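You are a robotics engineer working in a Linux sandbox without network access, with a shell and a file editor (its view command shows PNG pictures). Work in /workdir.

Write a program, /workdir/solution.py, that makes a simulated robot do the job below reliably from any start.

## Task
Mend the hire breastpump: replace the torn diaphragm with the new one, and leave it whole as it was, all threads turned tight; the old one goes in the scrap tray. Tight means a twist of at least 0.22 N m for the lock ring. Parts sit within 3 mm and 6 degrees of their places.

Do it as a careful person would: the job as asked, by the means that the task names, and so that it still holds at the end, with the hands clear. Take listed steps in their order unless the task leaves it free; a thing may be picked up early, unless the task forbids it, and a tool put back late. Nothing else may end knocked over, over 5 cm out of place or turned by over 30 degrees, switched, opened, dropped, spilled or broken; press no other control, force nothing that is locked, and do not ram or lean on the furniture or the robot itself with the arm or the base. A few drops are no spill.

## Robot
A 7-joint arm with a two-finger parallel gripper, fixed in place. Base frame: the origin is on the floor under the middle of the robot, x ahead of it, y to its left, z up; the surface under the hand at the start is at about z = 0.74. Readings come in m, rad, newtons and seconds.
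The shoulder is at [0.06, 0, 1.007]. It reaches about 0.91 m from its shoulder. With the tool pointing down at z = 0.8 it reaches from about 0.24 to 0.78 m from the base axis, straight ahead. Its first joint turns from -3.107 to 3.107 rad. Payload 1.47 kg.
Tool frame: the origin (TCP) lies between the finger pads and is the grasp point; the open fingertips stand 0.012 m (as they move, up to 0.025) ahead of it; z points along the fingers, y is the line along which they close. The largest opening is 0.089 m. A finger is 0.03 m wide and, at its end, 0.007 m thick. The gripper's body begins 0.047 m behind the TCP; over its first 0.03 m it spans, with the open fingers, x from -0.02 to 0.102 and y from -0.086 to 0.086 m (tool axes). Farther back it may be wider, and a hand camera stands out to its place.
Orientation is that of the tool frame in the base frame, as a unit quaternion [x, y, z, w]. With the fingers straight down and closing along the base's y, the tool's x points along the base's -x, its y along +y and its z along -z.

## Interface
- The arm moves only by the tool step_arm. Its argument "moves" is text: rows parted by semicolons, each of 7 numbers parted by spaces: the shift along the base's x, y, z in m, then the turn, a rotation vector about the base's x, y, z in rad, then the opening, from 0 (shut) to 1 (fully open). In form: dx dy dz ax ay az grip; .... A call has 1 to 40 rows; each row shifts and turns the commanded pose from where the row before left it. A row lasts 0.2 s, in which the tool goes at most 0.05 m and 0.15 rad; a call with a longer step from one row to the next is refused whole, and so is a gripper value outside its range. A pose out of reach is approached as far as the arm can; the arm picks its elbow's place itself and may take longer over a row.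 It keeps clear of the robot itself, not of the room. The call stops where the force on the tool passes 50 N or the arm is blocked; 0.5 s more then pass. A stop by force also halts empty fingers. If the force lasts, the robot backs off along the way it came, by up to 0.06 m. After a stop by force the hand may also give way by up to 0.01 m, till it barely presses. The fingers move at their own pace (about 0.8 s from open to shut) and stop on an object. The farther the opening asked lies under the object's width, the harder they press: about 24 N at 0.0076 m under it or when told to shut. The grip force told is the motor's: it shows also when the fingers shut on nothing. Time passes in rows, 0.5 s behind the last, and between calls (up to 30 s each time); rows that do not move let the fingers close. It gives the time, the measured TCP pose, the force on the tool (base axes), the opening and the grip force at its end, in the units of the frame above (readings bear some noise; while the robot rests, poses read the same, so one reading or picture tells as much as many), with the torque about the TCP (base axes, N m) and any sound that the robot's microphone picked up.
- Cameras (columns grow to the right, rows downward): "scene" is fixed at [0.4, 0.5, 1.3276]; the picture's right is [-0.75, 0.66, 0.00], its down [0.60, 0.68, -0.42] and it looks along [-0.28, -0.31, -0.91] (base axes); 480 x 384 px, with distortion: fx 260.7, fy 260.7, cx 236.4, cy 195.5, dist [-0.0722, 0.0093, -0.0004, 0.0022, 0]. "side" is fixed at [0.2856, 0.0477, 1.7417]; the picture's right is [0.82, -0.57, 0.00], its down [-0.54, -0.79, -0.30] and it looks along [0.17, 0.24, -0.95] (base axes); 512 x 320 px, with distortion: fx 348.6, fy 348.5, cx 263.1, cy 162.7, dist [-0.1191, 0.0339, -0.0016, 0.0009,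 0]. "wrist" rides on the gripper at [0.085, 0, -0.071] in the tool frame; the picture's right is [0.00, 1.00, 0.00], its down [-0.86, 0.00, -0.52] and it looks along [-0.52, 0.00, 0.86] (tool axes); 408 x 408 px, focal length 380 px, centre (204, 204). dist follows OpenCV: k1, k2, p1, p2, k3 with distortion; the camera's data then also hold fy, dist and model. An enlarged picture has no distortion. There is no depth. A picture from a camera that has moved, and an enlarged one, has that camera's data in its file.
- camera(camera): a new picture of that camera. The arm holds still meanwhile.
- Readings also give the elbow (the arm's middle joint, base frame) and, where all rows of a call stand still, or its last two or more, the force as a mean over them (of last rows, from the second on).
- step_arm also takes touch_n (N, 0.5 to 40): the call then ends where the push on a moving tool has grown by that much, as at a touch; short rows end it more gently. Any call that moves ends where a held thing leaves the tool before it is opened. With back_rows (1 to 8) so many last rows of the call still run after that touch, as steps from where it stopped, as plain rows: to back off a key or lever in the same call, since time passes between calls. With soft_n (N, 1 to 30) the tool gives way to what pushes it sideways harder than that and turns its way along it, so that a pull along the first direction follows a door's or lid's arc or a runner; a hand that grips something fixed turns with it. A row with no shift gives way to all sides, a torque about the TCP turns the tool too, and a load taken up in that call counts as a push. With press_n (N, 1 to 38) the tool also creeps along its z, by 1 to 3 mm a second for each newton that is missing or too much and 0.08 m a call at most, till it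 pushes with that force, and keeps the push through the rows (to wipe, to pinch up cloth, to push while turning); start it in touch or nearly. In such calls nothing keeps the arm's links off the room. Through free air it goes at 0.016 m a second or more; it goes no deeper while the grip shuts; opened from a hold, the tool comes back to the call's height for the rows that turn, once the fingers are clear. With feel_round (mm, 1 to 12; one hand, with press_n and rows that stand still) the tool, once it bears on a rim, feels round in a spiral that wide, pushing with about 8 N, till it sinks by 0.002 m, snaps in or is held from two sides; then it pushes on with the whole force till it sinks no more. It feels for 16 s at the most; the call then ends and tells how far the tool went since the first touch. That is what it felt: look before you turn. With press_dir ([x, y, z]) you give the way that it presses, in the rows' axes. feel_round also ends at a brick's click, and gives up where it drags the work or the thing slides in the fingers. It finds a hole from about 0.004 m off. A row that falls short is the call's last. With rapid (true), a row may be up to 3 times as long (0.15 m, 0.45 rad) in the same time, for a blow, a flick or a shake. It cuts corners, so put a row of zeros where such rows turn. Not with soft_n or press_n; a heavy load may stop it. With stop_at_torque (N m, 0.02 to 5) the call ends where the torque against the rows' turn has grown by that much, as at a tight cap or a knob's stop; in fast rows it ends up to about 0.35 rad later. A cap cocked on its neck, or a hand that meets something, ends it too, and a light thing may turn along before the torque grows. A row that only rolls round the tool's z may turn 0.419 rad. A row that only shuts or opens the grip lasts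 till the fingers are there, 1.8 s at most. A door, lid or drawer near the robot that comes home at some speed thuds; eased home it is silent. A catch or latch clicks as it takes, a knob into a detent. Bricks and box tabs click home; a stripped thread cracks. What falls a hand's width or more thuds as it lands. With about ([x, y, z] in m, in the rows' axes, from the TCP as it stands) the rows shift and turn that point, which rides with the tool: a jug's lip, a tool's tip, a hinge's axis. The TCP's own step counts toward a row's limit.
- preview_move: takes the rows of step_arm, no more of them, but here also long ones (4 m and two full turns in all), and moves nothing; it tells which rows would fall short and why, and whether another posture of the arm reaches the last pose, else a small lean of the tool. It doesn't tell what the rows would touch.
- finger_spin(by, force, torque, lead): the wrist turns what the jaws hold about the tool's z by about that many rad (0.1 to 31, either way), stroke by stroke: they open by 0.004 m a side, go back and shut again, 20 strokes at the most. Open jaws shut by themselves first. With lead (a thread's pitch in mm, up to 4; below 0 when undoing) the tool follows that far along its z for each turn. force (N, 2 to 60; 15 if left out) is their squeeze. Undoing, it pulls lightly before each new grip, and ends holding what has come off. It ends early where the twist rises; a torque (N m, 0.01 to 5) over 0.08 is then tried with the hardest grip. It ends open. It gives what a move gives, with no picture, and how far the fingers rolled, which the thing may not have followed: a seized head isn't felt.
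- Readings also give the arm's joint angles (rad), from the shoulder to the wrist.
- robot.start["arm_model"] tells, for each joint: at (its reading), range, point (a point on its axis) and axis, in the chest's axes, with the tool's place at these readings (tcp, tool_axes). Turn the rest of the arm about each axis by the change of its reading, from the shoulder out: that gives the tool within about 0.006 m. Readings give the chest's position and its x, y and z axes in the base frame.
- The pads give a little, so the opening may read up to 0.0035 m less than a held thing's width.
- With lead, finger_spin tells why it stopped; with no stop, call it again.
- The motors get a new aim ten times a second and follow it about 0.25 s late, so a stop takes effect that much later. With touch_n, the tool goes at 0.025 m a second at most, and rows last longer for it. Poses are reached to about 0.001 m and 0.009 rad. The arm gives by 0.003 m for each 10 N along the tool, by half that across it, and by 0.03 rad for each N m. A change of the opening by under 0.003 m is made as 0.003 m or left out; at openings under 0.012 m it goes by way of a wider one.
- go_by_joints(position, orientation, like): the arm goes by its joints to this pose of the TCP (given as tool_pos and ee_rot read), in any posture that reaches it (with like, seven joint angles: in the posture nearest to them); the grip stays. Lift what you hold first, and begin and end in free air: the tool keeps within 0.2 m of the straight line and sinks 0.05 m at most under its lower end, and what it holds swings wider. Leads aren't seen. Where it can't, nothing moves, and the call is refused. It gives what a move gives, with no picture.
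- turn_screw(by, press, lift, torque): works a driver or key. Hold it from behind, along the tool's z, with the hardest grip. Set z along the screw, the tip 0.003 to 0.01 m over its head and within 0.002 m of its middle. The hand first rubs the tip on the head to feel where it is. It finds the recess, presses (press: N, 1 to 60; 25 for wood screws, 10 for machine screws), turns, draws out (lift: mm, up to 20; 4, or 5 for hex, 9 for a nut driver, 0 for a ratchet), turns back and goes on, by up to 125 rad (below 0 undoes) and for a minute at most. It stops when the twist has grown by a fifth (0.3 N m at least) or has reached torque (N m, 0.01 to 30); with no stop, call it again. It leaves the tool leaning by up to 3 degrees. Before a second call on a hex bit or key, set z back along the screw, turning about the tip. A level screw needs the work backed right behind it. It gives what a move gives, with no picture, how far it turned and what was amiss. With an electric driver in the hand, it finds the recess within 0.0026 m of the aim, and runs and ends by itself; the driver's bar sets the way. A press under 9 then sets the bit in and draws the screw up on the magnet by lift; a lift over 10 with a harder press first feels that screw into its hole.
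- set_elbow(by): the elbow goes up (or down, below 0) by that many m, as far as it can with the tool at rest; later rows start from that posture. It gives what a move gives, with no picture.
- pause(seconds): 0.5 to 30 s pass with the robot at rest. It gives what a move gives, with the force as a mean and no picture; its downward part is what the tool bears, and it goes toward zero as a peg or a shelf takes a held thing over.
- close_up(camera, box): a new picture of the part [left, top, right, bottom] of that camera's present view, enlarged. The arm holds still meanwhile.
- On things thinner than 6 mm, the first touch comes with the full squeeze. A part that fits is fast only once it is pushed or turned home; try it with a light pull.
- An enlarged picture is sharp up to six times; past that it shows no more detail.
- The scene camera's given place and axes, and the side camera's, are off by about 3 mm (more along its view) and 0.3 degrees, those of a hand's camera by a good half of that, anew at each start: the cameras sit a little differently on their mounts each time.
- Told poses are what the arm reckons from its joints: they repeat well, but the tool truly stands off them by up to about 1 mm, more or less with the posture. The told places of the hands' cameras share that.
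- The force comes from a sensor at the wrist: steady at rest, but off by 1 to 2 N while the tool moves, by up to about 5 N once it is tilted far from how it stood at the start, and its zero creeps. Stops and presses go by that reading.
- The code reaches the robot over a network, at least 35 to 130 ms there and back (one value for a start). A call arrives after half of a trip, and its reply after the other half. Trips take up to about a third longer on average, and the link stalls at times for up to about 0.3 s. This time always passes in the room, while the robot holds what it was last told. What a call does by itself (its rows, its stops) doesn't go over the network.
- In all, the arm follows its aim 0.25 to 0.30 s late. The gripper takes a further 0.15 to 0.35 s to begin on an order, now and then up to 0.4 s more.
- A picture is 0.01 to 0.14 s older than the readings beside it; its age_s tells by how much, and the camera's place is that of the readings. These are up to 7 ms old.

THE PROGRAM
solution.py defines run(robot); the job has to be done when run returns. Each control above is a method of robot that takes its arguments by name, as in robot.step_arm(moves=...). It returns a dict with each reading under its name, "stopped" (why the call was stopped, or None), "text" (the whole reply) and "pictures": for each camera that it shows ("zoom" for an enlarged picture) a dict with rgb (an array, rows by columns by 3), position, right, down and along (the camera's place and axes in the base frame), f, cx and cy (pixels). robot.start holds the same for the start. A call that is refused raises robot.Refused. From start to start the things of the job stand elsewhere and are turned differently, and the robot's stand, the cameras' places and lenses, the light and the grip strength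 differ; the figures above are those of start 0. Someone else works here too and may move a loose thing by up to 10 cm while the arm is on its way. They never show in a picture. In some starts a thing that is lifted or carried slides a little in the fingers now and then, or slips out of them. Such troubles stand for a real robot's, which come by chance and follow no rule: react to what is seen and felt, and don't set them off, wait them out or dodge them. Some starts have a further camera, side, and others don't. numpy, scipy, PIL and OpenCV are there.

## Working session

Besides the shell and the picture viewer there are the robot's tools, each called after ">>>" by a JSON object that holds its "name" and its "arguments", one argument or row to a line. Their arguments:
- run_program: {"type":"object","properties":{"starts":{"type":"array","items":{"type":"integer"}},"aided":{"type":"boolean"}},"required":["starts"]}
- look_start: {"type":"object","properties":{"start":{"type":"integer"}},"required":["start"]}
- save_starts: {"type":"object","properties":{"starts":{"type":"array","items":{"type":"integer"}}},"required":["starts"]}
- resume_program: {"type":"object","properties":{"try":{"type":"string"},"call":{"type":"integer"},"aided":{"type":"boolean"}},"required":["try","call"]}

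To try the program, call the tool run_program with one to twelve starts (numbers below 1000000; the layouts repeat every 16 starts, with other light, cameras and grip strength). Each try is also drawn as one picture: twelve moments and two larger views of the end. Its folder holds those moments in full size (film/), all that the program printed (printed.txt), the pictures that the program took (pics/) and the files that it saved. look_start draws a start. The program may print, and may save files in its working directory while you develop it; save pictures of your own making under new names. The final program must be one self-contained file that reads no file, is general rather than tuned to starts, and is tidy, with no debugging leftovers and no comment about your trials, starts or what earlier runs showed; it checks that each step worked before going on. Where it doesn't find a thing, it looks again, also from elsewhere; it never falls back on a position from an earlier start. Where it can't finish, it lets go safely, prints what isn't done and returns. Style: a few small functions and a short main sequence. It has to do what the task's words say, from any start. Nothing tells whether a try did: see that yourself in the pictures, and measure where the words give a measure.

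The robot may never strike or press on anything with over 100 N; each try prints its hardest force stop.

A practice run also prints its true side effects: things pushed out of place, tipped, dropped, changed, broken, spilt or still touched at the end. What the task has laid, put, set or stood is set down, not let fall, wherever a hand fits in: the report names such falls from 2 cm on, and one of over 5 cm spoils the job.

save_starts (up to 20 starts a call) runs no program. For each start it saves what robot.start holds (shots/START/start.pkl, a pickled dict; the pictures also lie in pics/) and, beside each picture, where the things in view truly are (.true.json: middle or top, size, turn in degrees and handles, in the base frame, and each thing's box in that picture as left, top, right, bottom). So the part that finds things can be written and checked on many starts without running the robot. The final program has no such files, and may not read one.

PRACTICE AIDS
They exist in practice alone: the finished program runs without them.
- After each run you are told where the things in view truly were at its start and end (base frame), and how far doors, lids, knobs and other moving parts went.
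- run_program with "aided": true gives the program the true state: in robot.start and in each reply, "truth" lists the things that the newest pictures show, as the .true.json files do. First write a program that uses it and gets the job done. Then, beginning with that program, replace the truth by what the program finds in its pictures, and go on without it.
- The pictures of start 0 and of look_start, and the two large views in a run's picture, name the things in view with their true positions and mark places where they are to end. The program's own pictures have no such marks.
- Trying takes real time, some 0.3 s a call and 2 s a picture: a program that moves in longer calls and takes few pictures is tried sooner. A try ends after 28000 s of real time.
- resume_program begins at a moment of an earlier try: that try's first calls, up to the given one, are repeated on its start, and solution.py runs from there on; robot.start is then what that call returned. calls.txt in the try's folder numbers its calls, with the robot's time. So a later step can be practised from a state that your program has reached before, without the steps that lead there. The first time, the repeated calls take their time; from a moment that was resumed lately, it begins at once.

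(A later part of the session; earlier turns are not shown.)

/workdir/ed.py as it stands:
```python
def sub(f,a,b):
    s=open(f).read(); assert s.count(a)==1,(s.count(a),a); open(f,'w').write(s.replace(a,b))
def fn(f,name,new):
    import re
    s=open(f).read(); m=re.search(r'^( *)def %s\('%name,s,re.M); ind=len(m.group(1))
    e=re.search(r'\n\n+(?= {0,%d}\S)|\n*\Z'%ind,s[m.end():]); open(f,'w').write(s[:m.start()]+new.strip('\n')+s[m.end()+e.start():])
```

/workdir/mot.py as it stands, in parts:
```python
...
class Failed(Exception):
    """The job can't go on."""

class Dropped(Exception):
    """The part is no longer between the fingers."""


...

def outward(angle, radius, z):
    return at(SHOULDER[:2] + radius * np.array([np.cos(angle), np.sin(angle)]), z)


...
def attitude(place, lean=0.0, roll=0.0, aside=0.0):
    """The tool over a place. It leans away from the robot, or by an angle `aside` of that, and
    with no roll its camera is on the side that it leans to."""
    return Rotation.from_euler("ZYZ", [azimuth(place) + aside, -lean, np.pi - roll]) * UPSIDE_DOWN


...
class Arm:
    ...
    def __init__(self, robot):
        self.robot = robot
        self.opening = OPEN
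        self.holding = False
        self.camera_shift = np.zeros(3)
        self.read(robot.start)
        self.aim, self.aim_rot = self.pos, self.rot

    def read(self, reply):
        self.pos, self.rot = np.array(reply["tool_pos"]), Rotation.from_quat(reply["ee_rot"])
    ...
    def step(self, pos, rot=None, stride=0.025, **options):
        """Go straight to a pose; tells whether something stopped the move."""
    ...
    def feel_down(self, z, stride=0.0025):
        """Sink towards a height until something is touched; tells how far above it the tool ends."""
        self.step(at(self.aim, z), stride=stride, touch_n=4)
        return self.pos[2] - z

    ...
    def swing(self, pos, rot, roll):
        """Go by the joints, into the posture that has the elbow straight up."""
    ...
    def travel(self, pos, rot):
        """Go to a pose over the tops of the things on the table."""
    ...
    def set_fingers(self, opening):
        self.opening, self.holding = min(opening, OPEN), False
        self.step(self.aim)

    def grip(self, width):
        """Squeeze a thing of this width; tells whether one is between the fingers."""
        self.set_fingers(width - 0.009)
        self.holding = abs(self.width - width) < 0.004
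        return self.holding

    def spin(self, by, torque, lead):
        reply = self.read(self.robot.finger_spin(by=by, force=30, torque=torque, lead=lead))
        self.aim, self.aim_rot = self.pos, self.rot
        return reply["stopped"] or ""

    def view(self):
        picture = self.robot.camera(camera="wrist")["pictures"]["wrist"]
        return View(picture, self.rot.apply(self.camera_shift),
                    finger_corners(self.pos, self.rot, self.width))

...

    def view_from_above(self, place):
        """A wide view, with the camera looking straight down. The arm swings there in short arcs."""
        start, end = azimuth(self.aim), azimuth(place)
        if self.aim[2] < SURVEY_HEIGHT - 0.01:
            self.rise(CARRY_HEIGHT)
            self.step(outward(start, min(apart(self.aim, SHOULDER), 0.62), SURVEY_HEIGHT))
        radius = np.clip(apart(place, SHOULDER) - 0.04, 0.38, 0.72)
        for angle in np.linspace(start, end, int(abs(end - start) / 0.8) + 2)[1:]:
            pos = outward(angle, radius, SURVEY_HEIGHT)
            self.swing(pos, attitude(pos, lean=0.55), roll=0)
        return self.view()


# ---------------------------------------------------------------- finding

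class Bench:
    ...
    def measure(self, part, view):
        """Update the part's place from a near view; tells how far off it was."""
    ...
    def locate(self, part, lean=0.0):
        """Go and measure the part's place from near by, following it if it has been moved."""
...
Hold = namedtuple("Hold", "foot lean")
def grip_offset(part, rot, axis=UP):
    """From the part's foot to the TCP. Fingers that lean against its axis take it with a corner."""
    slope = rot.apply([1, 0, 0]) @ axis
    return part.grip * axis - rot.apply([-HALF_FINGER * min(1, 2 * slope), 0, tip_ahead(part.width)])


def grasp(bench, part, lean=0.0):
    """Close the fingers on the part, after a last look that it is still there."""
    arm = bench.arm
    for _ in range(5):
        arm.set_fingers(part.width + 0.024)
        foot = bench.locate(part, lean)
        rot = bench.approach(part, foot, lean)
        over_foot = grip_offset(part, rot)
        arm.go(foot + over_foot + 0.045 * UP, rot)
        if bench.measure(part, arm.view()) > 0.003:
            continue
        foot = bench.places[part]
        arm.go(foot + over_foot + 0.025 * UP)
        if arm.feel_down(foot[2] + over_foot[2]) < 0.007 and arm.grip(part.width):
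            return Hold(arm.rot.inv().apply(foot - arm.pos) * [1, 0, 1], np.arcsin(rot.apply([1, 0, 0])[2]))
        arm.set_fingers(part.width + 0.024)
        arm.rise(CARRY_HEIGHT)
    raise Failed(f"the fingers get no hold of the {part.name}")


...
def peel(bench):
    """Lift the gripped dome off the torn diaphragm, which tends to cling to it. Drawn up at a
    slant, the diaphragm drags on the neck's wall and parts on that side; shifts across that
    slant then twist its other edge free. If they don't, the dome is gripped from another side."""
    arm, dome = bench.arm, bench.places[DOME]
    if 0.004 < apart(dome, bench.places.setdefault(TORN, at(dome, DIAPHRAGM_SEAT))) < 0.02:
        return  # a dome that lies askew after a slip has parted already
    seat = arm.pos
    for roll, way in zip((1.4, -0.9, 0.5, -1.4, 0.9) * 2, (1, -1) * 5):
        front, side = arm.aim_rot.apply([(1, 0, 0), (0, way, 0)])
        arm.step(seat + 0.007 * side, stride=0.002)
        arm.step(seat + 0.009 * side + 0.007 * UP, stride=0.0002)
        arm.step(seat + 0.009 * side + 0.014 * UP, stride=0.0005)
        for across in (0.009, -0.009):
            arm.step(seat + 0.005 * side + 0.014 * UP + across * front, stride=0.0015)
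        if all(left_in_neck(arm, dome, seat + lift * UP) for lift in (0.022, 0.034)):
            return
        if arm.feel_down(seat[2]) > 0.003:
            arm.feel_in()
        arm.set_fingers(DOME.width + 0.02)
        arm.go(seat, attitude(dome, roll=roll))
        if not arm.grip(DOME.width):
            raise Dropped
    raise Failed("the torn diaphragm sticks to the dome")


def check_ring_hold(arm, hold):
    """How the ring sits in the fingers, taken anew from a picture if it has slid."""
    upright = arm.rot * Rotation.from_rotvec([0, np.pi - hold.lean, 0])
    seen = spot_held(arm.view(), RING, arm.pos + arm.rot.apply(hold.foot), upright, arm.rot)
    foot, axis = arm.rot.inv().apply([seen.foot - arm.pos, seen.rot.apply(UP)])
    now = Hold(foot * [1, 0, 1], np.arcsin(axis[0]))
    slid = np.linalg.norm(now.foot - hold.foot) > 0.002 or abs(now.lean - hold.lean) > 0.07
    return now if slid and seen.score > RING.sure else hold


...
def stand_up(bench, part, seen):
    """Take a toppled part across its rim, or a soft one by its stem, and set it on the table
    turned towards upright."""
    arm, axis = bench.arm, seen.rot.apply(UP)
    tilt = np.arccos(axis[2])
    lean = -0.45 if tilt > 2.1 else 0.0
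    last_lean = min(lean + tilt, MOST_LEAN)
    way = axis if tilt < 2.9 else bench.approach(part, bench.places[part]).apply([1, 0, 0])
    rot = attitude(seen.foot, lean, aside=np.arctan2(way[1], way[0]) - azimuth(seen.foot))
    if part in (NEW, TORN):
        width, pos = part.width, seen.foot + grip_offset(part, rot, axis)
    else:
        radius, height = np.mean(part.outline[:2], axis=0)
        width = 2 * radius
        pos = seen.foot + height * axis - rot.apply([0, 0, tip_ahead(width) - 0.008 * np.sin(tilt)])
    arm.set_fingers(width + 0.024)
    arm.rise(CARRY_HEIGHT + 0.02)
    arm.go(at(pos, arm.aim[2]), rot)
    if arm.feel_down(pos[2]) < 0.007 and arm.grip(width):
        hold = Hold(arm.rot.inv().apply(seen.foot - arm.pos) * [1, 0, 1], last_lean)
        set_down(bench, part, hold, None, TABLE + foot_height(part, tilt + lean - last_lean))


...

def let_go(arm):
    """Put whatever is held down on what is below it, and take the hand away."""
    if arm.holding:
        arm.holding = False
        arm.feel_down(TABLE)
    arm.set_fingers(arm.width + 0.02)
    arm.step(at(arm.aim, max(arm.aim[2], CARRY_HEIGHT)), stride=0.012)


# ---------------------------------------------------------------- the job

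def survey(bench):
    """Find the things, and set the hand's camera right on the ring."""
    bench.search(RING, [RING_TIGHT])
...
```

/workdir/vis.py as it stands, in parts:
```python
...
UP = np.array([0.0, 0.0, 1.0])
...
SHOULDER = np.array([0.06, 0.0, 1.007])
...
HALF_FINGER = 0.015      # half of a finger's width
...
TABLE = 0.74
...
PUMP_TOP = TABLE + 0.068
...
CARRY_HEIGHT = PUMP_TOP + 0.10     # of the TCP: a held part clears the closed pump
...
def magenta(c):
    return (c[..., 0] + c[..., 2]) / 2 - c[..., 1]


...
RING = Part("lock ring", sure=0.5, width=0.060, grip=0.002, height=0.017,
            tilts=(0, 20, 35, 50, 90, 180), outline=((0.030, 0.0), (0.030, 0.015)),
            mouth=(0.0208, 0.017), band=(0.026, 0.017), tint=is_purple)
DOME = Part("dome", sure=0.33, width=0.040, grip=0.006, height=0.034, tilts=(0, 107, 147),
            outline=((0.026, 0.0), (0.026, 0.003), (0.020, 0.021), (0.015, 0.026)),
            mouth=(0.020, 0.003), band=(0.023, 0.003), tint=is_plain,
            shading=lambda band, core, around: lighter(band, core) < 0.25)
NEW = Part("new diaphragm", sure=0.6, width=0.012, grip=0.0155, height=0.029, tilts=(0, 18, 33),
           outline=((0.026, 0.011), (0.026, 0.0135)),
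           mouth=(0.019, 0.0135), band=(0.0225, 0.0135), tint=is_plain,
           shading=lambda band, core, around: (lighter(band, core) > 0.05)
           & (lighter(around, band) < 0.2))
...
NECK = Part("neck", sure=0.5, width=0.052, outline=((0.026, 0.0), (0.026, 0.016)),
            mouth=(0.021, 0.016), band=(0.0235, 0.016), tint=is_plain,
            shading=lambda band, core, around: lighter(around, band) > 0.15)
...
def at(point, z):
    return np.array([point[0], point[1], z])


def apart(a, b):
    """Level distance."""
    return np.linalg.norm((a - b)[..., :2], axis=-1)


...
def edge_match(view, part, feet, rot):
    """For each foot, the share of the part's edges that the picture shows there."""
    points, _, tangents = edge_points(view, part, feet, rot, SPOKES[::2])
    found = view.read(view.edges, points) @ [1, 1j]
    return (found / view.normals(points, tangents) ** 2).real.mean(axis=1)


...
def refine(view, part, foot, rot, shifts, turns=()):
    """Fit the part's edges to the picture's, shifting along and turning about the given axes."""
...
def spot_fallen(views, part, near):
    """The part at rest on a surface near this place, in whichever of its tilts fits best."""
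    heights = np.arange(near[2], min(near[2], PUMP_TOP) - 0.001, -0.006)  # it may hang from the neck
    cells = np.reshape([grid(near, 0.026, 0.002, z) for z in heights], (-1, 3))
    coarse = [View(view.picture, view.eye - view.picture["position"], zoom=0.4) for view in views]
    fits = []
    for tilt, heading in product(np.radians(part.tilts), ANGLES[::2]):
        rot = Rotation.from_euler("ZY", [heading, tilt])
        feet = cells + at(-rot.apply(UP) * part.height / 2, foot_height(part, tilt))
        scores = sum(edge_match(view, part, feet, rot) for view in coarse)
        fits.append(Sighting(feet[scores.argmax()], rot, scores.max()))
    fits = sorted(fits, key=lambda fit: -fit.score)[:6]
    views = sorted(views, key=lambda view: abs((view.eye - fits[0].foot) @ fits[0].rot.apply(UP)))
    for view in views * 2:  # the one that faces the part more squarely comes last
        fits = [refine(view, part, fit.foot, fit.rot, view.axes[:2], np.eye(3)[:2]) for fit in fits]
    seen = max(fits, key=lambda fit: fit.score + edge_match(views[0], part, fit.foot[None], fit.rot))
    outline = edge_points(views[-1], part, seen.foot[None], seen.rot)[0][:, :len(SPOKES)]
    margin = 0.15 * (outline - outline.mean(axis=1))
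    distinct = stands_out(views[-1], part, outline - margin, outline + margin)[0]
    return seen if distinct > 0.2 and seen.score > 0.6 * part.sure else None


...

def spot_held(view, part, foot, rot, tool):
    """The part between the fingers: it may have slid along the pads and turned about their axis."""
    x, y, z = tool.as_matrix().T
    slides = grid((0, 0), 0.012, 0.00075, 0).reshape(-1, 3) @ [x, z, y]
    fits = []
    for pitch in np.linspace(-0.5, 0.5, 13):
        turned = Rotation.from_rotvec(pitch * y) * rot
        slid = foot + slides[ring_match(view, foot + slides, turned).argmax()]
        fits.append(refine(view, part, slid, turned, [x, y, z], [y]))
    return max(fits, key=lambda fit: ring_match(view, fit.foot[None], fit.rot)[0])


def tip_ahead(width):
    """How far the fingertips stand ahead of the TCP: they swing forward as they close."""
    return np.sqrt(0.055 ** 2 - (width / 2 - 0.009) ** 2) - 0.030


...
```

```bash
cd /workdir && cat drop.py && cat trc.py | head -80 && cat t6.py
```

```text
# development only: let each carried part go once on its way, to practise the recovery
_step=Arm.step; _done=set(); _cur=[None]; _rng=[None]; _DL=[]
def step(self,pos,rot=None,stride=0.025,**k):
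    if _rng[0] is None: _rng[0]=np.random.default_rng(int(self.robot.start['pictures']['wrist']['rgb'].sum()))
    if self.holding and apart(pos,self.aim)>0.08 and _cur[0] not in _done:
        _done.add(_cur[0])
        if _rng[0].random()<0.7:
            d=(pos-self.aim)*_rng[0].uniform(0.15,1); n=int(np.linalg.norm(d)/0.025)+1
            r=self.robot.step_arm(moves=';'.join('%f %f %f 0 0 0 %f'%(*d/n,(self.opening+(0.014 if i>=n-3 else 0))/OPEN) for i in range(n)))
            r=self.robot.pause(seconds=1); self.holding=False; self.read(r); self.aim=self.pos
            t=self.robot.T[{'dome':'pump dome'}.get(_cur[0][0],_cur[0][0])]; print('drop#%d %s z%.3f t%d;'%(self.robot.n,_cur[0][0][:4],t['centre'][2],t['tilt']),end=' ')
            raise Dropped
    return _step(self,pos,rot,stride,**k)
Arm.step=step
_move=move
def move(bench,part,*a,**k):
    _cur[0]=(part.name,len(a)); _move(bench,part,*a,**k)

# ---- development tracing
_SPY=[None]
def _foot(n):
    T=_SPY[0].T; t=T.get({'dome':'pump dome','neck':'hire breastpump'}.get(n,n))
    if t is None: return np.full(3,np.nan)
    if n=='neck': y=np.radians(t['yaw']); return at(np.array(t['centre'])+0.012*np.array([-np.sin(y),np.cos(y),0]),PUMP_TOP)
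    return np.array(t['centre'])-[0,0,t['size'][2]/2]
def _see(f):
    def g(view,part,*a,**k):
        r=f(view,part,*a,**k); s=_SPY[0]; view=view[-1] if isinstance(view,list) else view
        if r is None: s.log.append('    > %s %s NONE'%(f.__name__,part.name)); s.shots[-1]['tag']+='NONE %s;'%part.name; return r
        e=(r.foot-_foot(part.name))*1000
        s.log.append('    > %s %s %.2f %s tilt%.0f'%(f.__name__,part.name,r.score,'err%s'%e.round(1) if np.isfinite(e[0]) else r.foot.round(4),np.degrees(np.arccos(min(1,r.rot.apply(UP)[2])))))
        s.shots[-1]['tag']+='%s %s %.2f;'%(f.__name__,part.name,r.score); s.shots[-1]['shift']=view.eye-view.picture['position']; s.shots[-1].setdefault('seen',[]).append((f.__name__,part.name,r.foot,r.rot.as_quat(),r.score))
        return r
    return g
def _call(f):
    def g(*a,**k):
        _SPY[0].log.append('## %s %s'%(f.__name__,' '.join(x.name for x in a if isinstance(x,Part)))); return f(*a,**k)
    return g
for _n in ('spot','spot_held','spot_fallen'):
    if _n in globals(): globals()[_n]=_see(globals()[_n])
for _n in ('grasp','unscrew','peel','lower','set_down','tighten','let_go','recover','stand_up'):
    if _n in globals(): globals()[_n]=_call(globals()[_n])
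_run2=_run
def _run(spy): _SPY[0]=spy; _run2(spy)
import vis,shots,tum,sys
from vis import *
from evf import V
from multiprocessing import Pool
def one(a):
    p,s=a; P=RING if 'ring' in s['tag'] else TORN if 'torn' in s['tag'] else NEW if 'new' in s['tag'] else DOME; vs=[V(dict(p,shift=(Rotation.from_quat(p['rot'])*Rotation.from_quat(s['rot']).inv()).apply(s['shift']))),V(s)]
    near=np.array(s['pos'])+Rotation.from_quat(s['rot']).apply([.03,0,.08])-.015*UP
    o=vis.stands_out; R=[]; vis.stands_out=lambda *a:(R.append((o(*a)[0],a[0])),[1])[1]
    x=spot_fallen(vs,P._replace(sure=-1),near); vis.stands_out=o; v=R[0][1]
    im=v.picture['rgb'].copy(); t=s['T']['pump dome' if P is DOME else P.name]
    for q in v.pixels(edge_points(v,P,x.foot[None],x.rot)[0][0]): cv2.circle(im,tuple(q.round().astype(int)),1,(0,255,0),-1)
    return im[:280,64:344],'%s#%d %.2f out%.2f t%d/%d e%.0f'%(s['run'][9:],s['n'],x.score,R[0][0],np.degrees(np.arccos(x.rot.apply(UP)[2])),t['tilt'],1000*np.linalg.norm(x.foot+x.rot.apply(UP)*P.height/2-t['centre']))
if __name__=='__main__':
    import re
    S=list(shots.load(sys.argv[1])); A=[]
    cs={}
    for p,s in zip(S,S[1:]):
        R=Rotation.from_quat(s['rot'])
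        if 'shift' in s: cs[s['run']]=R.inv().apply(s['shift'])
        s['shift']=R.apply(cs.get(s['run'],np.zeros(3)))
        if re.search(r'\n%d camera[^\n]*(\n        .*)*\n    > spot_fallen.*NONE'%s['n'],open('runs/%s/log.txt'%s['run']).read()): A.append((p,s))
    it=Pool(4).map(one,A); shots.sheet(it,cols=5,size=200); print(' | '.join(l for _,l in it))
```

```bash
cd /workdir && for f in $(grep -lE "passed its limit" runs/*/log.txt); do echo "== $f"; grep -E -A2 "passed its limit" $f | sed -e 's/ j\[[^]]*\]//' -e 's/(the readings.*//' -e 's/the force on the tool passed its limit//' -e 's/, /,/g' -e 's/^        /  /' | grep -E "STOP|lock ring" | cut -c1-170 | head -8; done
```

```text
== runs/013_start11/log.txt
67 step_arm t199 [0.4555,0.1337,0.7947] F[-1.8,-0.4,6.5] w0.0404/9 STOP:stopped in row 4:  at 71 N 
74 step_arm t206 [0.4659,0.1362,0.8026] F[-2.9,-1.2,6.2] w0.0372/2 STOP:stopped in row 4:  at 81 N 
88 step_arm t222 [0.4694,0.1396,0.8016] F[0.6,0.1,2.1] w0.0448/0 STOP:stopped in row 4:  at 80 N 
== runs/013_start13/log.txt
63 step_arm t162 [0.2524,0.3819,0.7985] F[0.5,0.9,4.2] w0.0413/0 STOP:stopped in row 4:  at 51 N 
89 step_arm t190 [0.2511,0.3817,0.8029] F[2.1,3.1,5.6] w0.0148/14 STOP:stopped in row 1:  at 50 N 
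102 step_arm t205 [0.2505,0.3785,0.8021] F[1.1,0.9,4.0] w0.0335/0 STOP:stopped in row 4:  at 80 N 
== runs/013_start3/log.txt
183 step_arm t271 [0.3582,0.0998,0.8201] F[-0.3,0.6,2.7] w0.0891/1 STOP:stopped in row 11:  at 71 N 
184 finger_spin{'by': 25,'force': 30,'torque': 0.35,'lead': 3} t273 [0.357,0.0996,0.8307] F[-7.0,0.6,9.4] w0.0524/28 STOP:the grip shut on nothing ['stops so far: 1,the h
== runs/013_start4/log.txt
175 step_arm t360 [0.4617,0.4863,0.8254] F[0.2,0.9,4.4] w0.0749/0 STOP:stopped in row 12:  at 64 N 
176 finger_spin{'by': 25,'force': 30,'torque': 0.35,'lead': 3} t373 [0.4593,0.4824,0.8303] F[0.1,-0.2,-0.3] w0.0675/0 STOP:the twist at the wrist rose to the torque asked
== runs/013_start6/log.txt
67 step_arm t221 [0.4602,0.1909,0.8053] F[-11.8,-5.1,25.0] w0.0065/8 STOP:stopped in row 1:  at 54 N 
80 step_arm t235 [0.4633,0.1897,0.8] F[-0.1,-0.8,4.8] w0.0364/1 STOP:stopped in row 4:  at 50 N 
94 step_arm t250 [0.4627,0.1907,0.7993] F[-1.6,-1.0,4.7] w0.0337/7 STOP:stopped in row 4:  at 50 N 
== runs/013_start8/log.txt
19 step_arm{'touch_n': 3} t82 [0.3404,0.1491,0.7634] F[-6.4,-1.9,7.1] w0.0588/28 STOP:stopped in row 13:  at 50 N 
  lock ring [0.34,0.15,0.749] tilt0 yaw-51 rel[ 1.  -0.  14.4]
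## down table lock ring
70 step_arm t229 [0.2502,0.2511,0.7982] F[-1.5,-0.6,5.6] w0.0356/1 STOP:stopped in row 4:  at 50 N 
95 step_arm t257 [0.251,0.2503,0.7947] F[0.1,-0.2,1.0] w0.0324/2 STOP:stopped in row 4:  at 56 N 
201 step_arm t396 [0.3963,0.1187,0.789] F[-5.8,-2.6,6.1] w0.0836/0 STOP:stopped in row 4:  at 68 N 
  lock ring [0.405,0.122,0.748] tilt0 yaw-54
208 step_arm t404 [0.4202,0.1265,0.7914] F[-6.7,-0.3,12.0] w0.0808/0 STOP:stopped in row 5:  at 59 N 
== runs/023_start5/log.txt
168 step_arm{'press_n': 8,'feel_round': 3} t349 [0.5115,0.0901,0.844] F[-2.7,0.2,-1.1] w0.0588/23 STOP:stopped in row 1:  at 50 N 
  lock ring [0.514,0.091,0.83] tilt0 yaw-137 rel[ 2.8 -0.3 14. ]
== runs/023_start8/log.txt
157 step_arm{'touch_n': 4} t294 [0.4874,0.2138,0.8468] F[2.9,2.3,-0.4] w0.0596/28 STOP:stopped in row 19:  at 50 N 
== runs/065_start10/log.txt
87 step_arm{'touch_n': 4} t313 [0.4811,0.233,0.8455] F[-0.4,0.5,-3.2]T[0.16,0.0,0.0] w0.0589/21 STOP:stopped in row 17:  at 50 N 
== runs/082_start234/log.txt
159 step_arm{'touch_n': 4} t321 [0.4831,0.2337,0.8462] F[1.3,-0.1,-0.3] w0.0591/25 STOP:stopped in row 31:  at 50 N 
  lock ring [0.482,0.233,0.832] tilt1 yaw-25 rel[-1.3  0.2 14.2]
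== runs/082_start243/log.txt
157 step_arm{'touch_n': 4} t325 [0.3557,0.0968,0.8451] F[0.3,-0.3,-0.5] w0.0588/27 STOP:stopped in row 31:  at 50 N 
```

```bash
cd /workdir && grep -E -B3 "limit at (99|66|61|60) N" runs/*/log.txt | sed -e 's/ j\[[^]]*\]//' -e 's/(the readings.*//' -e 's/, /,/g' | grep -v 'camera{' | cut -c1-190 | tail -14; ./lf 081_start23 | sed -n '/^159/,$p' | grep -E '>|##' | head -60
```

```text
runs/013_start8/log.txt:224 step_arm t426 [0.4233,0.1258,0.7919] F[-6.4,-1.4,11.1] w0.0808/0 STOP:stopped in row 5: the force on the tool passed its limit at 60 N 
--
runs/013_start8/log.txt-        torn diaphragm [0.386,0.079,0.824] tilt4 yaw-58 rel[ -0.4 -36.5  10.6]
runs/013_start8/log.txt-237 step_arm t444 [0.4208,0.1204,0.8034] F[8.7,-0.4,13.1] w0.0844/0 ['stops so far: 6,the hardest at 68 N']
runs/013_start8/log.txt-        torn diaphragm [0.39,0.11,0.789] tilt2 yaw-59 rel[ -0.6 -33.   13.3]
runs/013_start8/log.txt:238 step_arm t446 [0.4261,0.1237,0.7923] F[-6.3,-1.8,11.1] w0.0812/0 STOP:stopped in row 5: the force on the tool passed its limit at 61 N 
--
runs/013_start8/log.txt-        torn diaphragm [0.391,0.112,0.827] tilt2 yaw-58 rel[ -0.4 -38.5   8.2]
runs/013_start8/log.txt-246 step_arm t459 [0.4859,0.214,0.8906] F[0.0,0.6,0.1] w0.0888/0 ['stops so far: 7,the hardest at 68 N']
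runs/013_start8/log.txt-        torn diaphragm [0.45,0.202,0.88] tilt2 yaw-58 rel[ -0.2 -38.4   8.3]
runs/013_start8/log.txt:247 step_arm t461 [0.4799,0.2122,0.8415] F[-2.5,-0.8,5.0] w0.0900/2 STOP:stopped in row 8: the force on the tool passed its limit at 66 N 
runs/013_start8/log.txt-        new diaphragm [0.486,0.214,0.827] tilt0 yaw-22 rel[-0.1  5.9 14.7]
runs/013_start8/log.txt-        torn diaphragm [0.449,0.201,0.838] tilt14 yaw-59 rel[ -0.9 -32.9   2.6]
runs/013_start8/log.txt:248 finger_spin{'by': 25,'force': 30,'torque': 0.35,'lead': 3} t463 [0.4773,0.21,0.8728] F[-2.6,-2.9,9.4] w0.0124/2 STOP:the force on the tool passed its limit at 99 
## recover dome
    > spot_fallen dome NONE
    > spot dome .41 err[ .  -.5  . ] tilt0
## grasp dome
    > spot dome .38 err[.5 3.3 . ] tilt0
    > spot dome NONE
    > spot dome .41 err[-.5 -.5  . ] tilt0
    > spot dome .34 err[ 4.9 11.   . ] tilt0
    > spot dome .47 err[-.7  1.8  . ] tilt0
    > spot dome .36 err[ 4.9 11.7  . ] tilt0
    > spot dome .44 err[-.3  2.   . ] tilt0
    > spot dome NONE
    > spot dome .40 err[-.1 -.4  . ] tilt0
    > spot dome .34 err[ 4.7 10.9  . ] tilt0
## let_go 
```

```bash
cd /workdir && python3 - <<'E'
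from ed import *
sub('mot.py','''    """Close the fingers on the part, after a last look that it is still there."""
    arm = bench.arm
    for _ in range(5):
        arm.set_fingers(part.width + 0.024)
        foot = bench.locate(part, lean)
''','''    """Close the fingers on the part, once two looks agree on where it is."""
    arm, earlier = bench.arm, np.zeros(3)
    for _ in range(5):
        arm.set_fingers(part.width + 0.024)
        foot = bench.locate(part, lean)
        agreed, earlier = apart(foot, earlier) < 0.003, foot
''')
sub('mot.py','''        if bench.measure(part, arm.view()) > 0.003:
            continue
        foot = bench.places[part]
''','''        if not agreed and bench.measure(part, arm.view()) > 0.003:
            continue
        foot = bench.places[part]
''')
E
grep -n "agreed" mot.py; ./mk drop.py
```

```text
379:        agreed, earlier = apart(foot, earlier) < 0.003, foot
383:        if not agreed and bench.measure(part, arm.view()) > 0.003:
```

>>> {"name": "run_program", "arguments": {
  "starts": [23,29,30,31],
  "aided": true
}}

```text
start 23: the program ran to its end; ended at 875 s after 412 calls; force stops 0; side effects: none; picture: runs/083_start23/film.png
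truly, at the start (base frame, m): hire breastpump middle [0.44, 0.005, 0.782], turned -33.0 degrees; new diaphragm middle [0.729, 0.263, 0.754], turned -160.0 degrees; pump dome middle [0.446, 0.015, 0.843], turned -33.0 degrees; lock ring middle [0.446, 0.015, 0.824], turned -33.0 degrees; torn diaphragm middle [0.446, 0.015, 0.827], turned -33.0 degrees; scrap top [0.55, -0.36, 0.744], turned -90.0 degrees; scrap tray middle [0.55, -0.36, 0.754], turned -90.0 degrees; leaflet middle [0.769, -0.142, 0.873], turned -102.0 degrees
truly, at the end (base frame, m): hire breastpump middle [0.44, 0.004, 0.782], turned -34.0 degrees; new diaphragm middle [0.447, 0.013, 0.827], turned 166.0 degrees; pump dome middle [0.447, 0.013, 0.843], turned 76.0 degrees; lock ring middle [0.447, 0.014, 0.824], turned -28.0 degrees; torn diaphragm middle [0.548, -0.361, 0.758], turned -6.0 degrees; scrap top [0.551, -0.361, 0.744], turned -90.0 degrees; leaflet middle [0.769, -0.142, 0.873], turned -102.0 degrees
drop#45 lock z0.749 t180; drop#149 dome z0.825 t0; drop#189 torn z0.824 t7; drop#289 dome z0.757 t0; drop#355 lock z0.748 t0; The pump is mended.

start 29: the program ran to its end; ended at 831 s after 392 calls; force stops 0; side effects: none; picture: runs/083_start29/film.png
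truly, at the start (base frame, m): hire breastpump middle [0.448, 0.42, 0.782], turned -26.0 degrees; new diaphragm middle [0.318, 0.564, 0.754], turned -171.0 degrees; pump dome middle [0.454, 0.43, 0.843], turned -26.0 degrees; lock ring middle [0.454, 0.43, 0.824], turned -26.0 degrees; torn diaphragm middle [0.454, 0.43, 0.827], turned -26.0 degrees; scrap top [0.714, 0.276, 0.744], turned -45.0 degrees; scrap tray middle [0.714, 0.276, 0.754], turned -45.0 degrees
truly, at the end (base frame, m): hire breastpump middle [0.448, 0.42, 0.782], turned -26.0 degrees; new diaphragm middle [0.454, 0.43, 0.827], turned 98.0 degrees; pump dome middle [0.453, 0.43, 0.843], turned 167.0 degrees; lock ring middle [0.454, 0.43, 0.824], turned -103.0 degrees; torn diaphragm middle [0.713, 0.275, 0.758], turned -52.0 degrees; scrap top [0.715, 0.276, 0.744], turned -45.0 degrees; leaflet middle [0.63, 0.623, 0.873], turned -43.0 degrees; scrap tray middle [0.715, 0.276, 0.754], turned -45.0 degrees
drop#44 lock z0.841 t37; drop#168 new  z0.754 t0; drop#216 dome z0.756 t147; drop#288 lock z0.752 t174; The pump is mended.

start 30: the program ran to its end; ended at 742 s after 352 calls; force stops 0; side effects: none; picture: runs/083_start30/film.png
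truly, at the start (base frame, m): hire breastpump middle [0.543, 0.245, 0.782], turned -2.0 degrees; new diaphragm middle [0.414, 0.471, 0.754], turned 132.0 degrees; pump dome middle [0.543, 0.257, 0.843], turned -2.0 degrees; lock ring middle [0.543, 0.257, 0.824], turned -2.0 degrees; torn diaphragm middle [0.543, 0.257, 0.827], turned -2.0 degrees; scrap top [0.82, 0.17, 0.744], turned -45.0 degrees
truly, at the end (base frame, m): hire breastpump middle [0.543, 0.245, 0.782], turned -2.0 degrees; new diaphragm middle [0.543, 0.256, 0.827], turned 115.0 degrees; pump dome middle [0.543, 0.256, 0.843], turned -28.0 degrees; lock ring middle [0.543, 0.257, 0.824], turned 123.0 degrees; torn diaphragm middle [0.822, 0.17, 0.758], turned -26.0 degrees; scrap top [0.821, 0.17, 0.744], turned -45.0 degrees; leaflet middle [0.774, 0.511, 0.873], turned -44.0 degrees; scrap tray middle [0.821, 0.17, 0.754], turned -45.0 degrees
drop#106 torn z0.825 t8; drop#201 dome z0.757 t0; drop#248 lock z0.754 t170; The pump is mended.

start 31: the program ran to its end; ended at 377 s after 183 calls; force stops 0; side effects: none; picture: runs/083_start31/film.png
truly, at the start (base frame, m): hire breastpump middle [0.44, 0.285, 0.782], turned -54.0 degrees; new diaphragm middle [0.304, 0.493, 0.754], turned 69.0 degrees; pump dome middle [0.45, 0.292, 0.843], turned -54.0 degrees; lock ring middle [0.45, 0.292, 0.824], turned -54.0 degrees; torn diaphragm middle [0.45, 0.292, 0.827], turned -54.0 degrees; scrap top [0.785, 0.205, 0.744], turned -45.0 degrees
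truly, at the end (base frame, m): hire breastpump middle [0.44, 0.285, 0.782], turned -54.0 degrees; new diaphragm middle [0.304, 0.493, 0.754], turned 69.0 degrees; pump dome middle [0.342, 0.323, 0.829], turned -122.0 degrees; lock ring middle [0.559, 0.112, 0.748], turned 10.0 degrees; torn diaphragm middle [0.45, 0.292, 0.831], turned -60.0 degrees; scrap top [0.785, 0.205, 0.744], turned -45.0 degrees; lid middle [-0.156, -0.919, 0.963], turned 135.0 degrees; saline bottle middle [-0.156, -0.919, 0.909], turned 135.0 degrees
drop#44 lock z0.816 t0; drop#103 dome z0.829 t107; Stopped: the dome is nowhere to be seen. Not done: take off the dome, scrap the torn diaphragm, seat the new diaphragm, put the dome back, screw the lock ring tight
```

```bash
cd /workdir && cp mot.py mot_083.py && cp vis.py vis_083.py && python3 - <<'E'
from ed import *
sub('mot.py','''class Dropped(Exception):''','''class Dropped(Failed):''')
sub('mot.py','''            self.holding = False
            raise Dropped
''','''            self.holding = False
            raise Dropped("a part has slipped from the fingers")
''')
sub('mot.py','''        if not arm.grip(DOME.width):
            raise Dropped
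''','''        if not arm.grip(DOME.width):
            raise Dropped("the dome is not between the fingers")
''')
sub('mot.py','''        self.aim, self.aim_rot = self.pos, self.rot

    def read(''','''        self.aim, self.aim_rot = self.grip_pose = self.pos, self.rot

    def read(''')
sub('mot.py','''        self.holding = abs(self.width - width) < 0.004
''','''        self.holding = abs(self.width - width) < 0.004
        self.grip_pose = self.pos, self.rot
''')
sub('mot.py','''    def view_from_above(self, place):
        """A wide view, with the camera looking straight down. The arm swings there in short arcs."""
''','''    def hover(self, place):
        """Swing in short arcs to high over a place, with the camera looking straight down."""
''')
sub('mot.py','''            self.swing(pos, attitude(pos, lean=0.55), roll=0)
        return self.view()
''','''            self.swing(pos, attitude(pos, lean=0.55), roll=0)

    def view_from_above(self, place):
        self.hover(place)
        return self.view()
''')
fn('mot.py','let_go','''def let_go(arm):
    """Put whatever is held back where it was taken, and take the hand away."""
    if arm.holding:
        arm.holding = False
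        pos, rot = arm.grip_pose
        with suppress(Failed):
            if apart(pos, arm.pos) > 0.02:
                arm.hover(pos)
                arm.travel(pos + 0.04 * UP, rot)
        arm.feel_down(pos[2] - 0.01)
    arm.set_fingers(arm.width + 0.02)
    arm.step(at(arm.aim, max(arm.aim[2], CARRY_HEIGHT) + 0.04), stride=0.012)
''')
E
cat > fail.py <<'E'

# development only: give up while a part is carried, far from where it was taken
_sd=set_down
def set_down(bench,part,hold,base,z):
    which=int(bench.arm.robot.start['pictures']['wrist']['rgb'].sum())%2
    if (part is NEW and which) or (part is DOME and not which):
        bench.arm.view_from_above(outward(-1.2,0.7,TABLE)); raise Failed("practice")
    return _sd(bench,part,hold,base,z)
E
./mk fail.py; awk 'length>100{print FILENAME":"FNR": "$0}' vis.py mot.py; python3 -m pyflakes --version 2>/dev/null
```

```text
vis.py:113:     return np.stack(np.meshgrid(middle[0] + line, middle[1] + line, [z], indexing="ij"), -1)[:, :, 0]
vis.py:254:     return max(r * np.sin(tilt) - h * np.cos(tilt) for r, h in part.outline + ((0.005, part.height),))
vis.py:258:     """For rows of points: how much more of the inside than of the surface around looks like the part."""
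vis.py:283:     heights = np.arange(near[2], min(near[2], PUMP_TOP) - 0.001, -0.006)  # it may hang from the neck
vis.py:296:     seen = max(fits, key=lambda fit: fit.score + edge_match(views[0], part, fit.foot[None], fit.rot))
vis.py:326:     """For each foot, how well the ring's edges match, and how clearly the purple ends at its outline."""
vis.py:328:     inside, outside = (magenta(view.read(view.colours, points + by * outward)) for by in (-0.002, 0.002))
mot.py:91:         """Sink towards a height until something is touched; tells how far above it the tool ends."""
mot.py:355:         way = apart(cells, self.places[NECK]) + 5 * np.maximum(abs(apart(cells, SHOULDER) - 0.48), 0.1)
mot.py:374:     return part.grip * axis - rot.apply([-HALF_FINGER * min(1, 2 * slope), 0, tip_ahead(part.width)])
mot.py:392:             return Hold(arm.rot.inv().apply(foot - arm.pos) * [1, 0, 1], np.arcsin(rot.apply([1, 0, 0])[2]))
```

>>> {"name": "run_program", "arguments": {
  "starts": [3,4,9],
  "aided": true
}}

```text
start 3: the program ran to its end; ended at 207 s after 85 calls; force stops 0; side effects: none; picture: runs/084_start3/film.png
truly, at the start (base frame, m): hire breastpump middle [0.345, 0.097, 0.782], turned -80.0 degrees; new diaphragm middle [0.532, 0.05, 0.754], turned -98.0 degrees; pump dome middle [0.357, 0.099, 0.843], turned -80.0 degrees; lock ring middle [0.357, 0.099, 0.824], turned -80.0 degrees; torn diaphragm middle [0.357, 0.099, 0.827], turned -80.0 degrees; scrap top [0.55, -0.31, 0.744], turned -90.0 degrees; scrap tray middle [0.55, -0.31, 0.754], turned -90.0 degrees; leaflet middle [0.687, -0.005, 0.873], turned -89.0 degrees
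truly, at the end (base frame, m): hire breastpump middle [0.345, 0.096, 0.782], turned -80.0 degrees; new diaphragm middle [0.532, 0.05, 0.754], turned -98.0 degrees; pump dome middle [0.356, 0.099, 0.844], turned -83.0 degrees; lock ring middle [0.358, 0.31, 0.748], turned 127.0 degrees; torn diaphragm middle [0.357, 0.099, 0.828], turned -87.0 degrees; scrap top [0.55, -0.31, 0.744], turned -90.0 degrees; leaflet middle [0.687, -0.005, 0.873], turned -89.0 degrees
Stopped: practice. Not done: take off the dome, scrap the torn diaphragm, seat the new diaphragm, put the dome back, screw the lock ring tight

start 4: the program ran to its end; ended at 228 s after 84 calls; force stops 0; side effects: none; picture: runs/084_start4/film.png
truly, at the start (base frame, m): hire breastpump middle [0.451, 0.474, 0.782], turned -43.0 degrees; new diaphragm middle [0.334, 0.605, 0.754], turned 147.0 degrees; pump dome middle [0.459, 0.482, 0.843], turned -43.0 degrees; lock ring middle [0.459, 0.483, 0.824], turned -43.0 degrees; torn diaphragm middle [0.459, 0.483, 0.827], turned -43.0 degrees; scrap top [0.75, 0.311, 0.744], turned -45.0 degrees; scrap tray middle [0.75, 0.311, 0.754], turned -45.0 degrees
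truly, at the end (base frame, m): hire breastpump middle [0.451, 0.474, 0.782], turned -43.0 degrees; new diaphragm middle [0.334, 0.605, 0.754], turned 147.0 degrees; pump dome middle [0.46, 0.482, 0.844], turned -43.0 degrees; lock ring middle [0.25, 0.482, 0.748], turned -48.0 degrees; torn diaphragm middle [0.459, 0.482, 0.828], turned -49.0 degrees; scrap top [0.75, 0.311, 0.744], turned -45.0 degrees; leaflet middle [0.755, 0.605, 0.873], turned -33.0 degrees; scrap tray middle [0.75, 0.311, 0.754], turned -45.0 degrees
Stopped: practice. Not done: take off the dome, scrap the torn diaphragm, seat the new diaphragm, put the dome back, screw the lock ring tight

start 9: the program ran to its end; ended at 278 s after 124 calls; force stops 0; side effects: none; picture: runs/084_start9/film.png
truly, at the start (base frame, m): hire breastpump middle [0.364, 0.21, 0.782], turned -35.0 degrees; new diaphragm middle [0.304, 0.441, 0.754], turned 43.0 degrees; pump dome middle [0.371, 0.22, 0.843], turned -35.0 degrees; lock ring middle [0.371, 0.22, 0.824], turned -35.0 degrees; torn diaphragm middle [0.371, 0.22, 0.827], turned -35.0 degrees; scrap top [0.679, 0.17, 0.744], turned -45.0 degrees; scrap tray middle [0.679, 0.17, 0.754], turned -45.0 degrees
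truly, at the end (base frame, m): hire breastpump middle [0.364, 0.21, 0.782], turned -35.0 degrees; new diaphragm middle [0.305, 0.439, 0.754], turned 44.0 degrees; pump dome middle [0.221, 0.368, 0.757], turned -4.0 degrees; lock ring middle [0.442, 0.419, 0.748], turned 23.0 degrees; torn diaphragm middle [0.681, 0.169, 0.758], turned -62.0 degrees; scrap top [0.679, 0.17, 0.744], turned -45.0 degrees; leaflet middle [0.588, 0.514, 0.873], turned -60.0 degrees
Stopped: practice. Not done: seat the new diaphragm, put the dome back, screw the lock ring tight
```

```bash
cd /workdir && python3 - <<'E'
from ed import *
sub('vis.py','''    return np.stack(np.meshgrid(middle[0] + line, middle[1] + line, [z], indexing="ij"), -1)[:, :, 0]
''','''    x, y = np.meshgrid(middle[0] + line, middle[1] + line, indexing="ij")
    return np.dstack([x, y, np.full_like(x, z)])
''')
sub('vis.py','''    return max(r * np.sin(tilt) - h * np.cos(tilt) for r, h in part.outline + ((0.005, part.height),))
''','''    top = (0.005, part.height)
    return max(r * np.sin(tilt) - h * np.cos(tilt) for r, h in (*part.outline, top))
''')
sub('vis.py','''"""For rows of points: how much more of the inside than of the surface around looks like the part."""''',
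 '''"""For rows of points: how much more the inside looks like the part than what is around."""''')
sub('vis.py','''    """The part at rest on a surface near this place, in whichever of its tilts fits best."""
    heights = np.arange(near[2], min(near[2], PUMP_TOP) - 0.001, -0.006)  # it may hang from the neck
''','''    """The part at rest near this place, in whichever of its tilts fits best. From the neck it
    may hang down as far as the pump's top."""
    heights = np.arange(near[2], min(near[2], PUMP_TOP) - 0.001, -0.006)
''')
sub('vis.py','''    seen = max(fits, key=lambda fit: fit.score + edge_match(views[0], part, fit.foot[None], fit.rot))
''','''    totals = [fit.score + edge_match(views[0], part, fit.foot[None], fit.rot)[0] for fit in fits]
    seen = fits[np.argmax(totals)]
''')
sub('vis.py','''"""For each foot, how well the ring's edges match, and how clearly the purple ends at its outline."""''',
 '''"""For each foot, how well the ring's edges match and the purple ends at its outline."""''')
sub('vis.py','''    inside, outside = (magenta(view.read(view.colours, points + by * outward)) for by in (-0.002, 0.002))
    return (edge_match(view, RING, feet, rot)
            + 3 * np.clip(inside - outside, 0, 0.2)[:, :len(outward) // 2].mean(axis=1))
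''','''    inside, outside = (magenta(view.read(view.colours, points + by * outward))
                       for by in (-0.002, 0.002))
    contrast = np.clip(inside - outside, 0, 0.2)[:, :len(outward) // 2].mean(axis=1)
    return edge_match(view, RING, feet, rot) + 3 * contrast
''')
sub('mot.py','''"""Sink towards a height until something is touched; tells how far above it the tool ends."""''',
 '''"""Sink towards a height until a touch; tells how far above that height the tool ends."""''')
sub('mot.py','''        way = apart(cells, self.places[NECK]) + 5 * np.maximum(abs(apart(cells, SHOULDER) - 0.48), 0.1)
''','''        stretch = np.maximum(abs(apart(cells, SHOULDER) - 0.48), 0.1)
        way = apart(cells, self.places[NECK]) + 5 * stretch
''')
sub('mot.py','''    slope = rot.apply([1, 0, 0]) @ axis
    return part.grip * axis - rot.apply([-HALF_FINGER * min(1, 2 * slope), 0, tip_ahead(part.width)])
''','''    corner = HALF_FINGER * min(1, 2 * rot.apply([1, 0, 0]) @ axis)
    return part.grip * axis - rot.apply([-corner, 0, tip_ahead(part.width)])
''')
sub('mot.py','''            return Hold(arm.rot.inv().apply(foot - arm.pos) * [1, 0, 1], np.arcsin(rot.apply([1, 0, 0])[2]))
''','''            return Hold(arm.in_fingers(foot), np.arcsin(rot.apply([1, 0, 0])[2]))
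''')
sub('mot.py','''        hold = Hold(arm.rot.inv().apply(seen.foot - arm.pos) * [1, 0, 1], last_lean)
''','''        hold = Hold(arm.in_fingers(seen.foot), last_lean)
''')
sub('mot.py','''    foot, axis = arm.rot.inv().apply([seen.foot - arm.pos, seen.rot.apply(UP)])
    now = Hold(foot * [1, 0, 1], np.arcsin(axis[0]))
''','''    axis = (arm.rot.inv() * seen.rot).apply(UP)
    now = Hold(arm.in_fingers(seen.foot), np.arcsin(axis[0]))
''')
sub('mot.py','''    def spin(self''','''    def in_fingers(self, point):
        """A point of a gripped part's axis in the tool's frame: the fingers keep it midway."""
        return self.rot.inv().apply(point - self.pos) * [1, 0, 1]

    def spin(self''')
# spot_held is for the ring only
sub('vis.py','''def spot_held(view, part, foot, rot, tool):
    """The part between''','''def spot_held_ring(view, foot, rot, tool):
    """The ring between''')
sub('vis.py','''refine(view, part, slid, turned''','''refine(view, RING, slid, turned''')
sub('mot.py','''spot_held(arm.view(), RING, ''','''spot_held_ring(arm.view(), ''')
sub('mot.py','''def outward(angle, radius, z):''','''def polar(angle, radius, z):''')
import re
s=open('mot.py').read(); s=re.sub(r'\boutward\(', 'polar(', s); open('mot.py','w').write(s)
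E
sed -i 's/outward(/polar(/' fail.py; ./mk final && awk 'length>100{print FILENAME":"FNR": "$0}' solution.py; wc -l solution.py; python3 - <<'E'
import ast,re
s=open('/workdir/solution.py').read(); t=ast.parse(s)
names=[n.name for n in ast.walk(t) if isinstance(n,(ast.FunctionDef,ast.ClassDef))]+[x.id for n in t.body if isinstance(n,ast.Assign) for x in n.targets if isinstance(x,ast.Name)]
print([n for n in names if len(re.findall(r'\b'+n+r'\b',s))<2])
print(re.findall(r'.*(?:truth|open\(|sleep|pause|print).*',s))
E
cp solution.py solution_085.py
```

```text
980 solution.py
[]
['            print(f"Stopped: {trouble}. Not done:", ", ".join(name for name, _ in steps[number:]))', '    print("The pump is mended.")']
```

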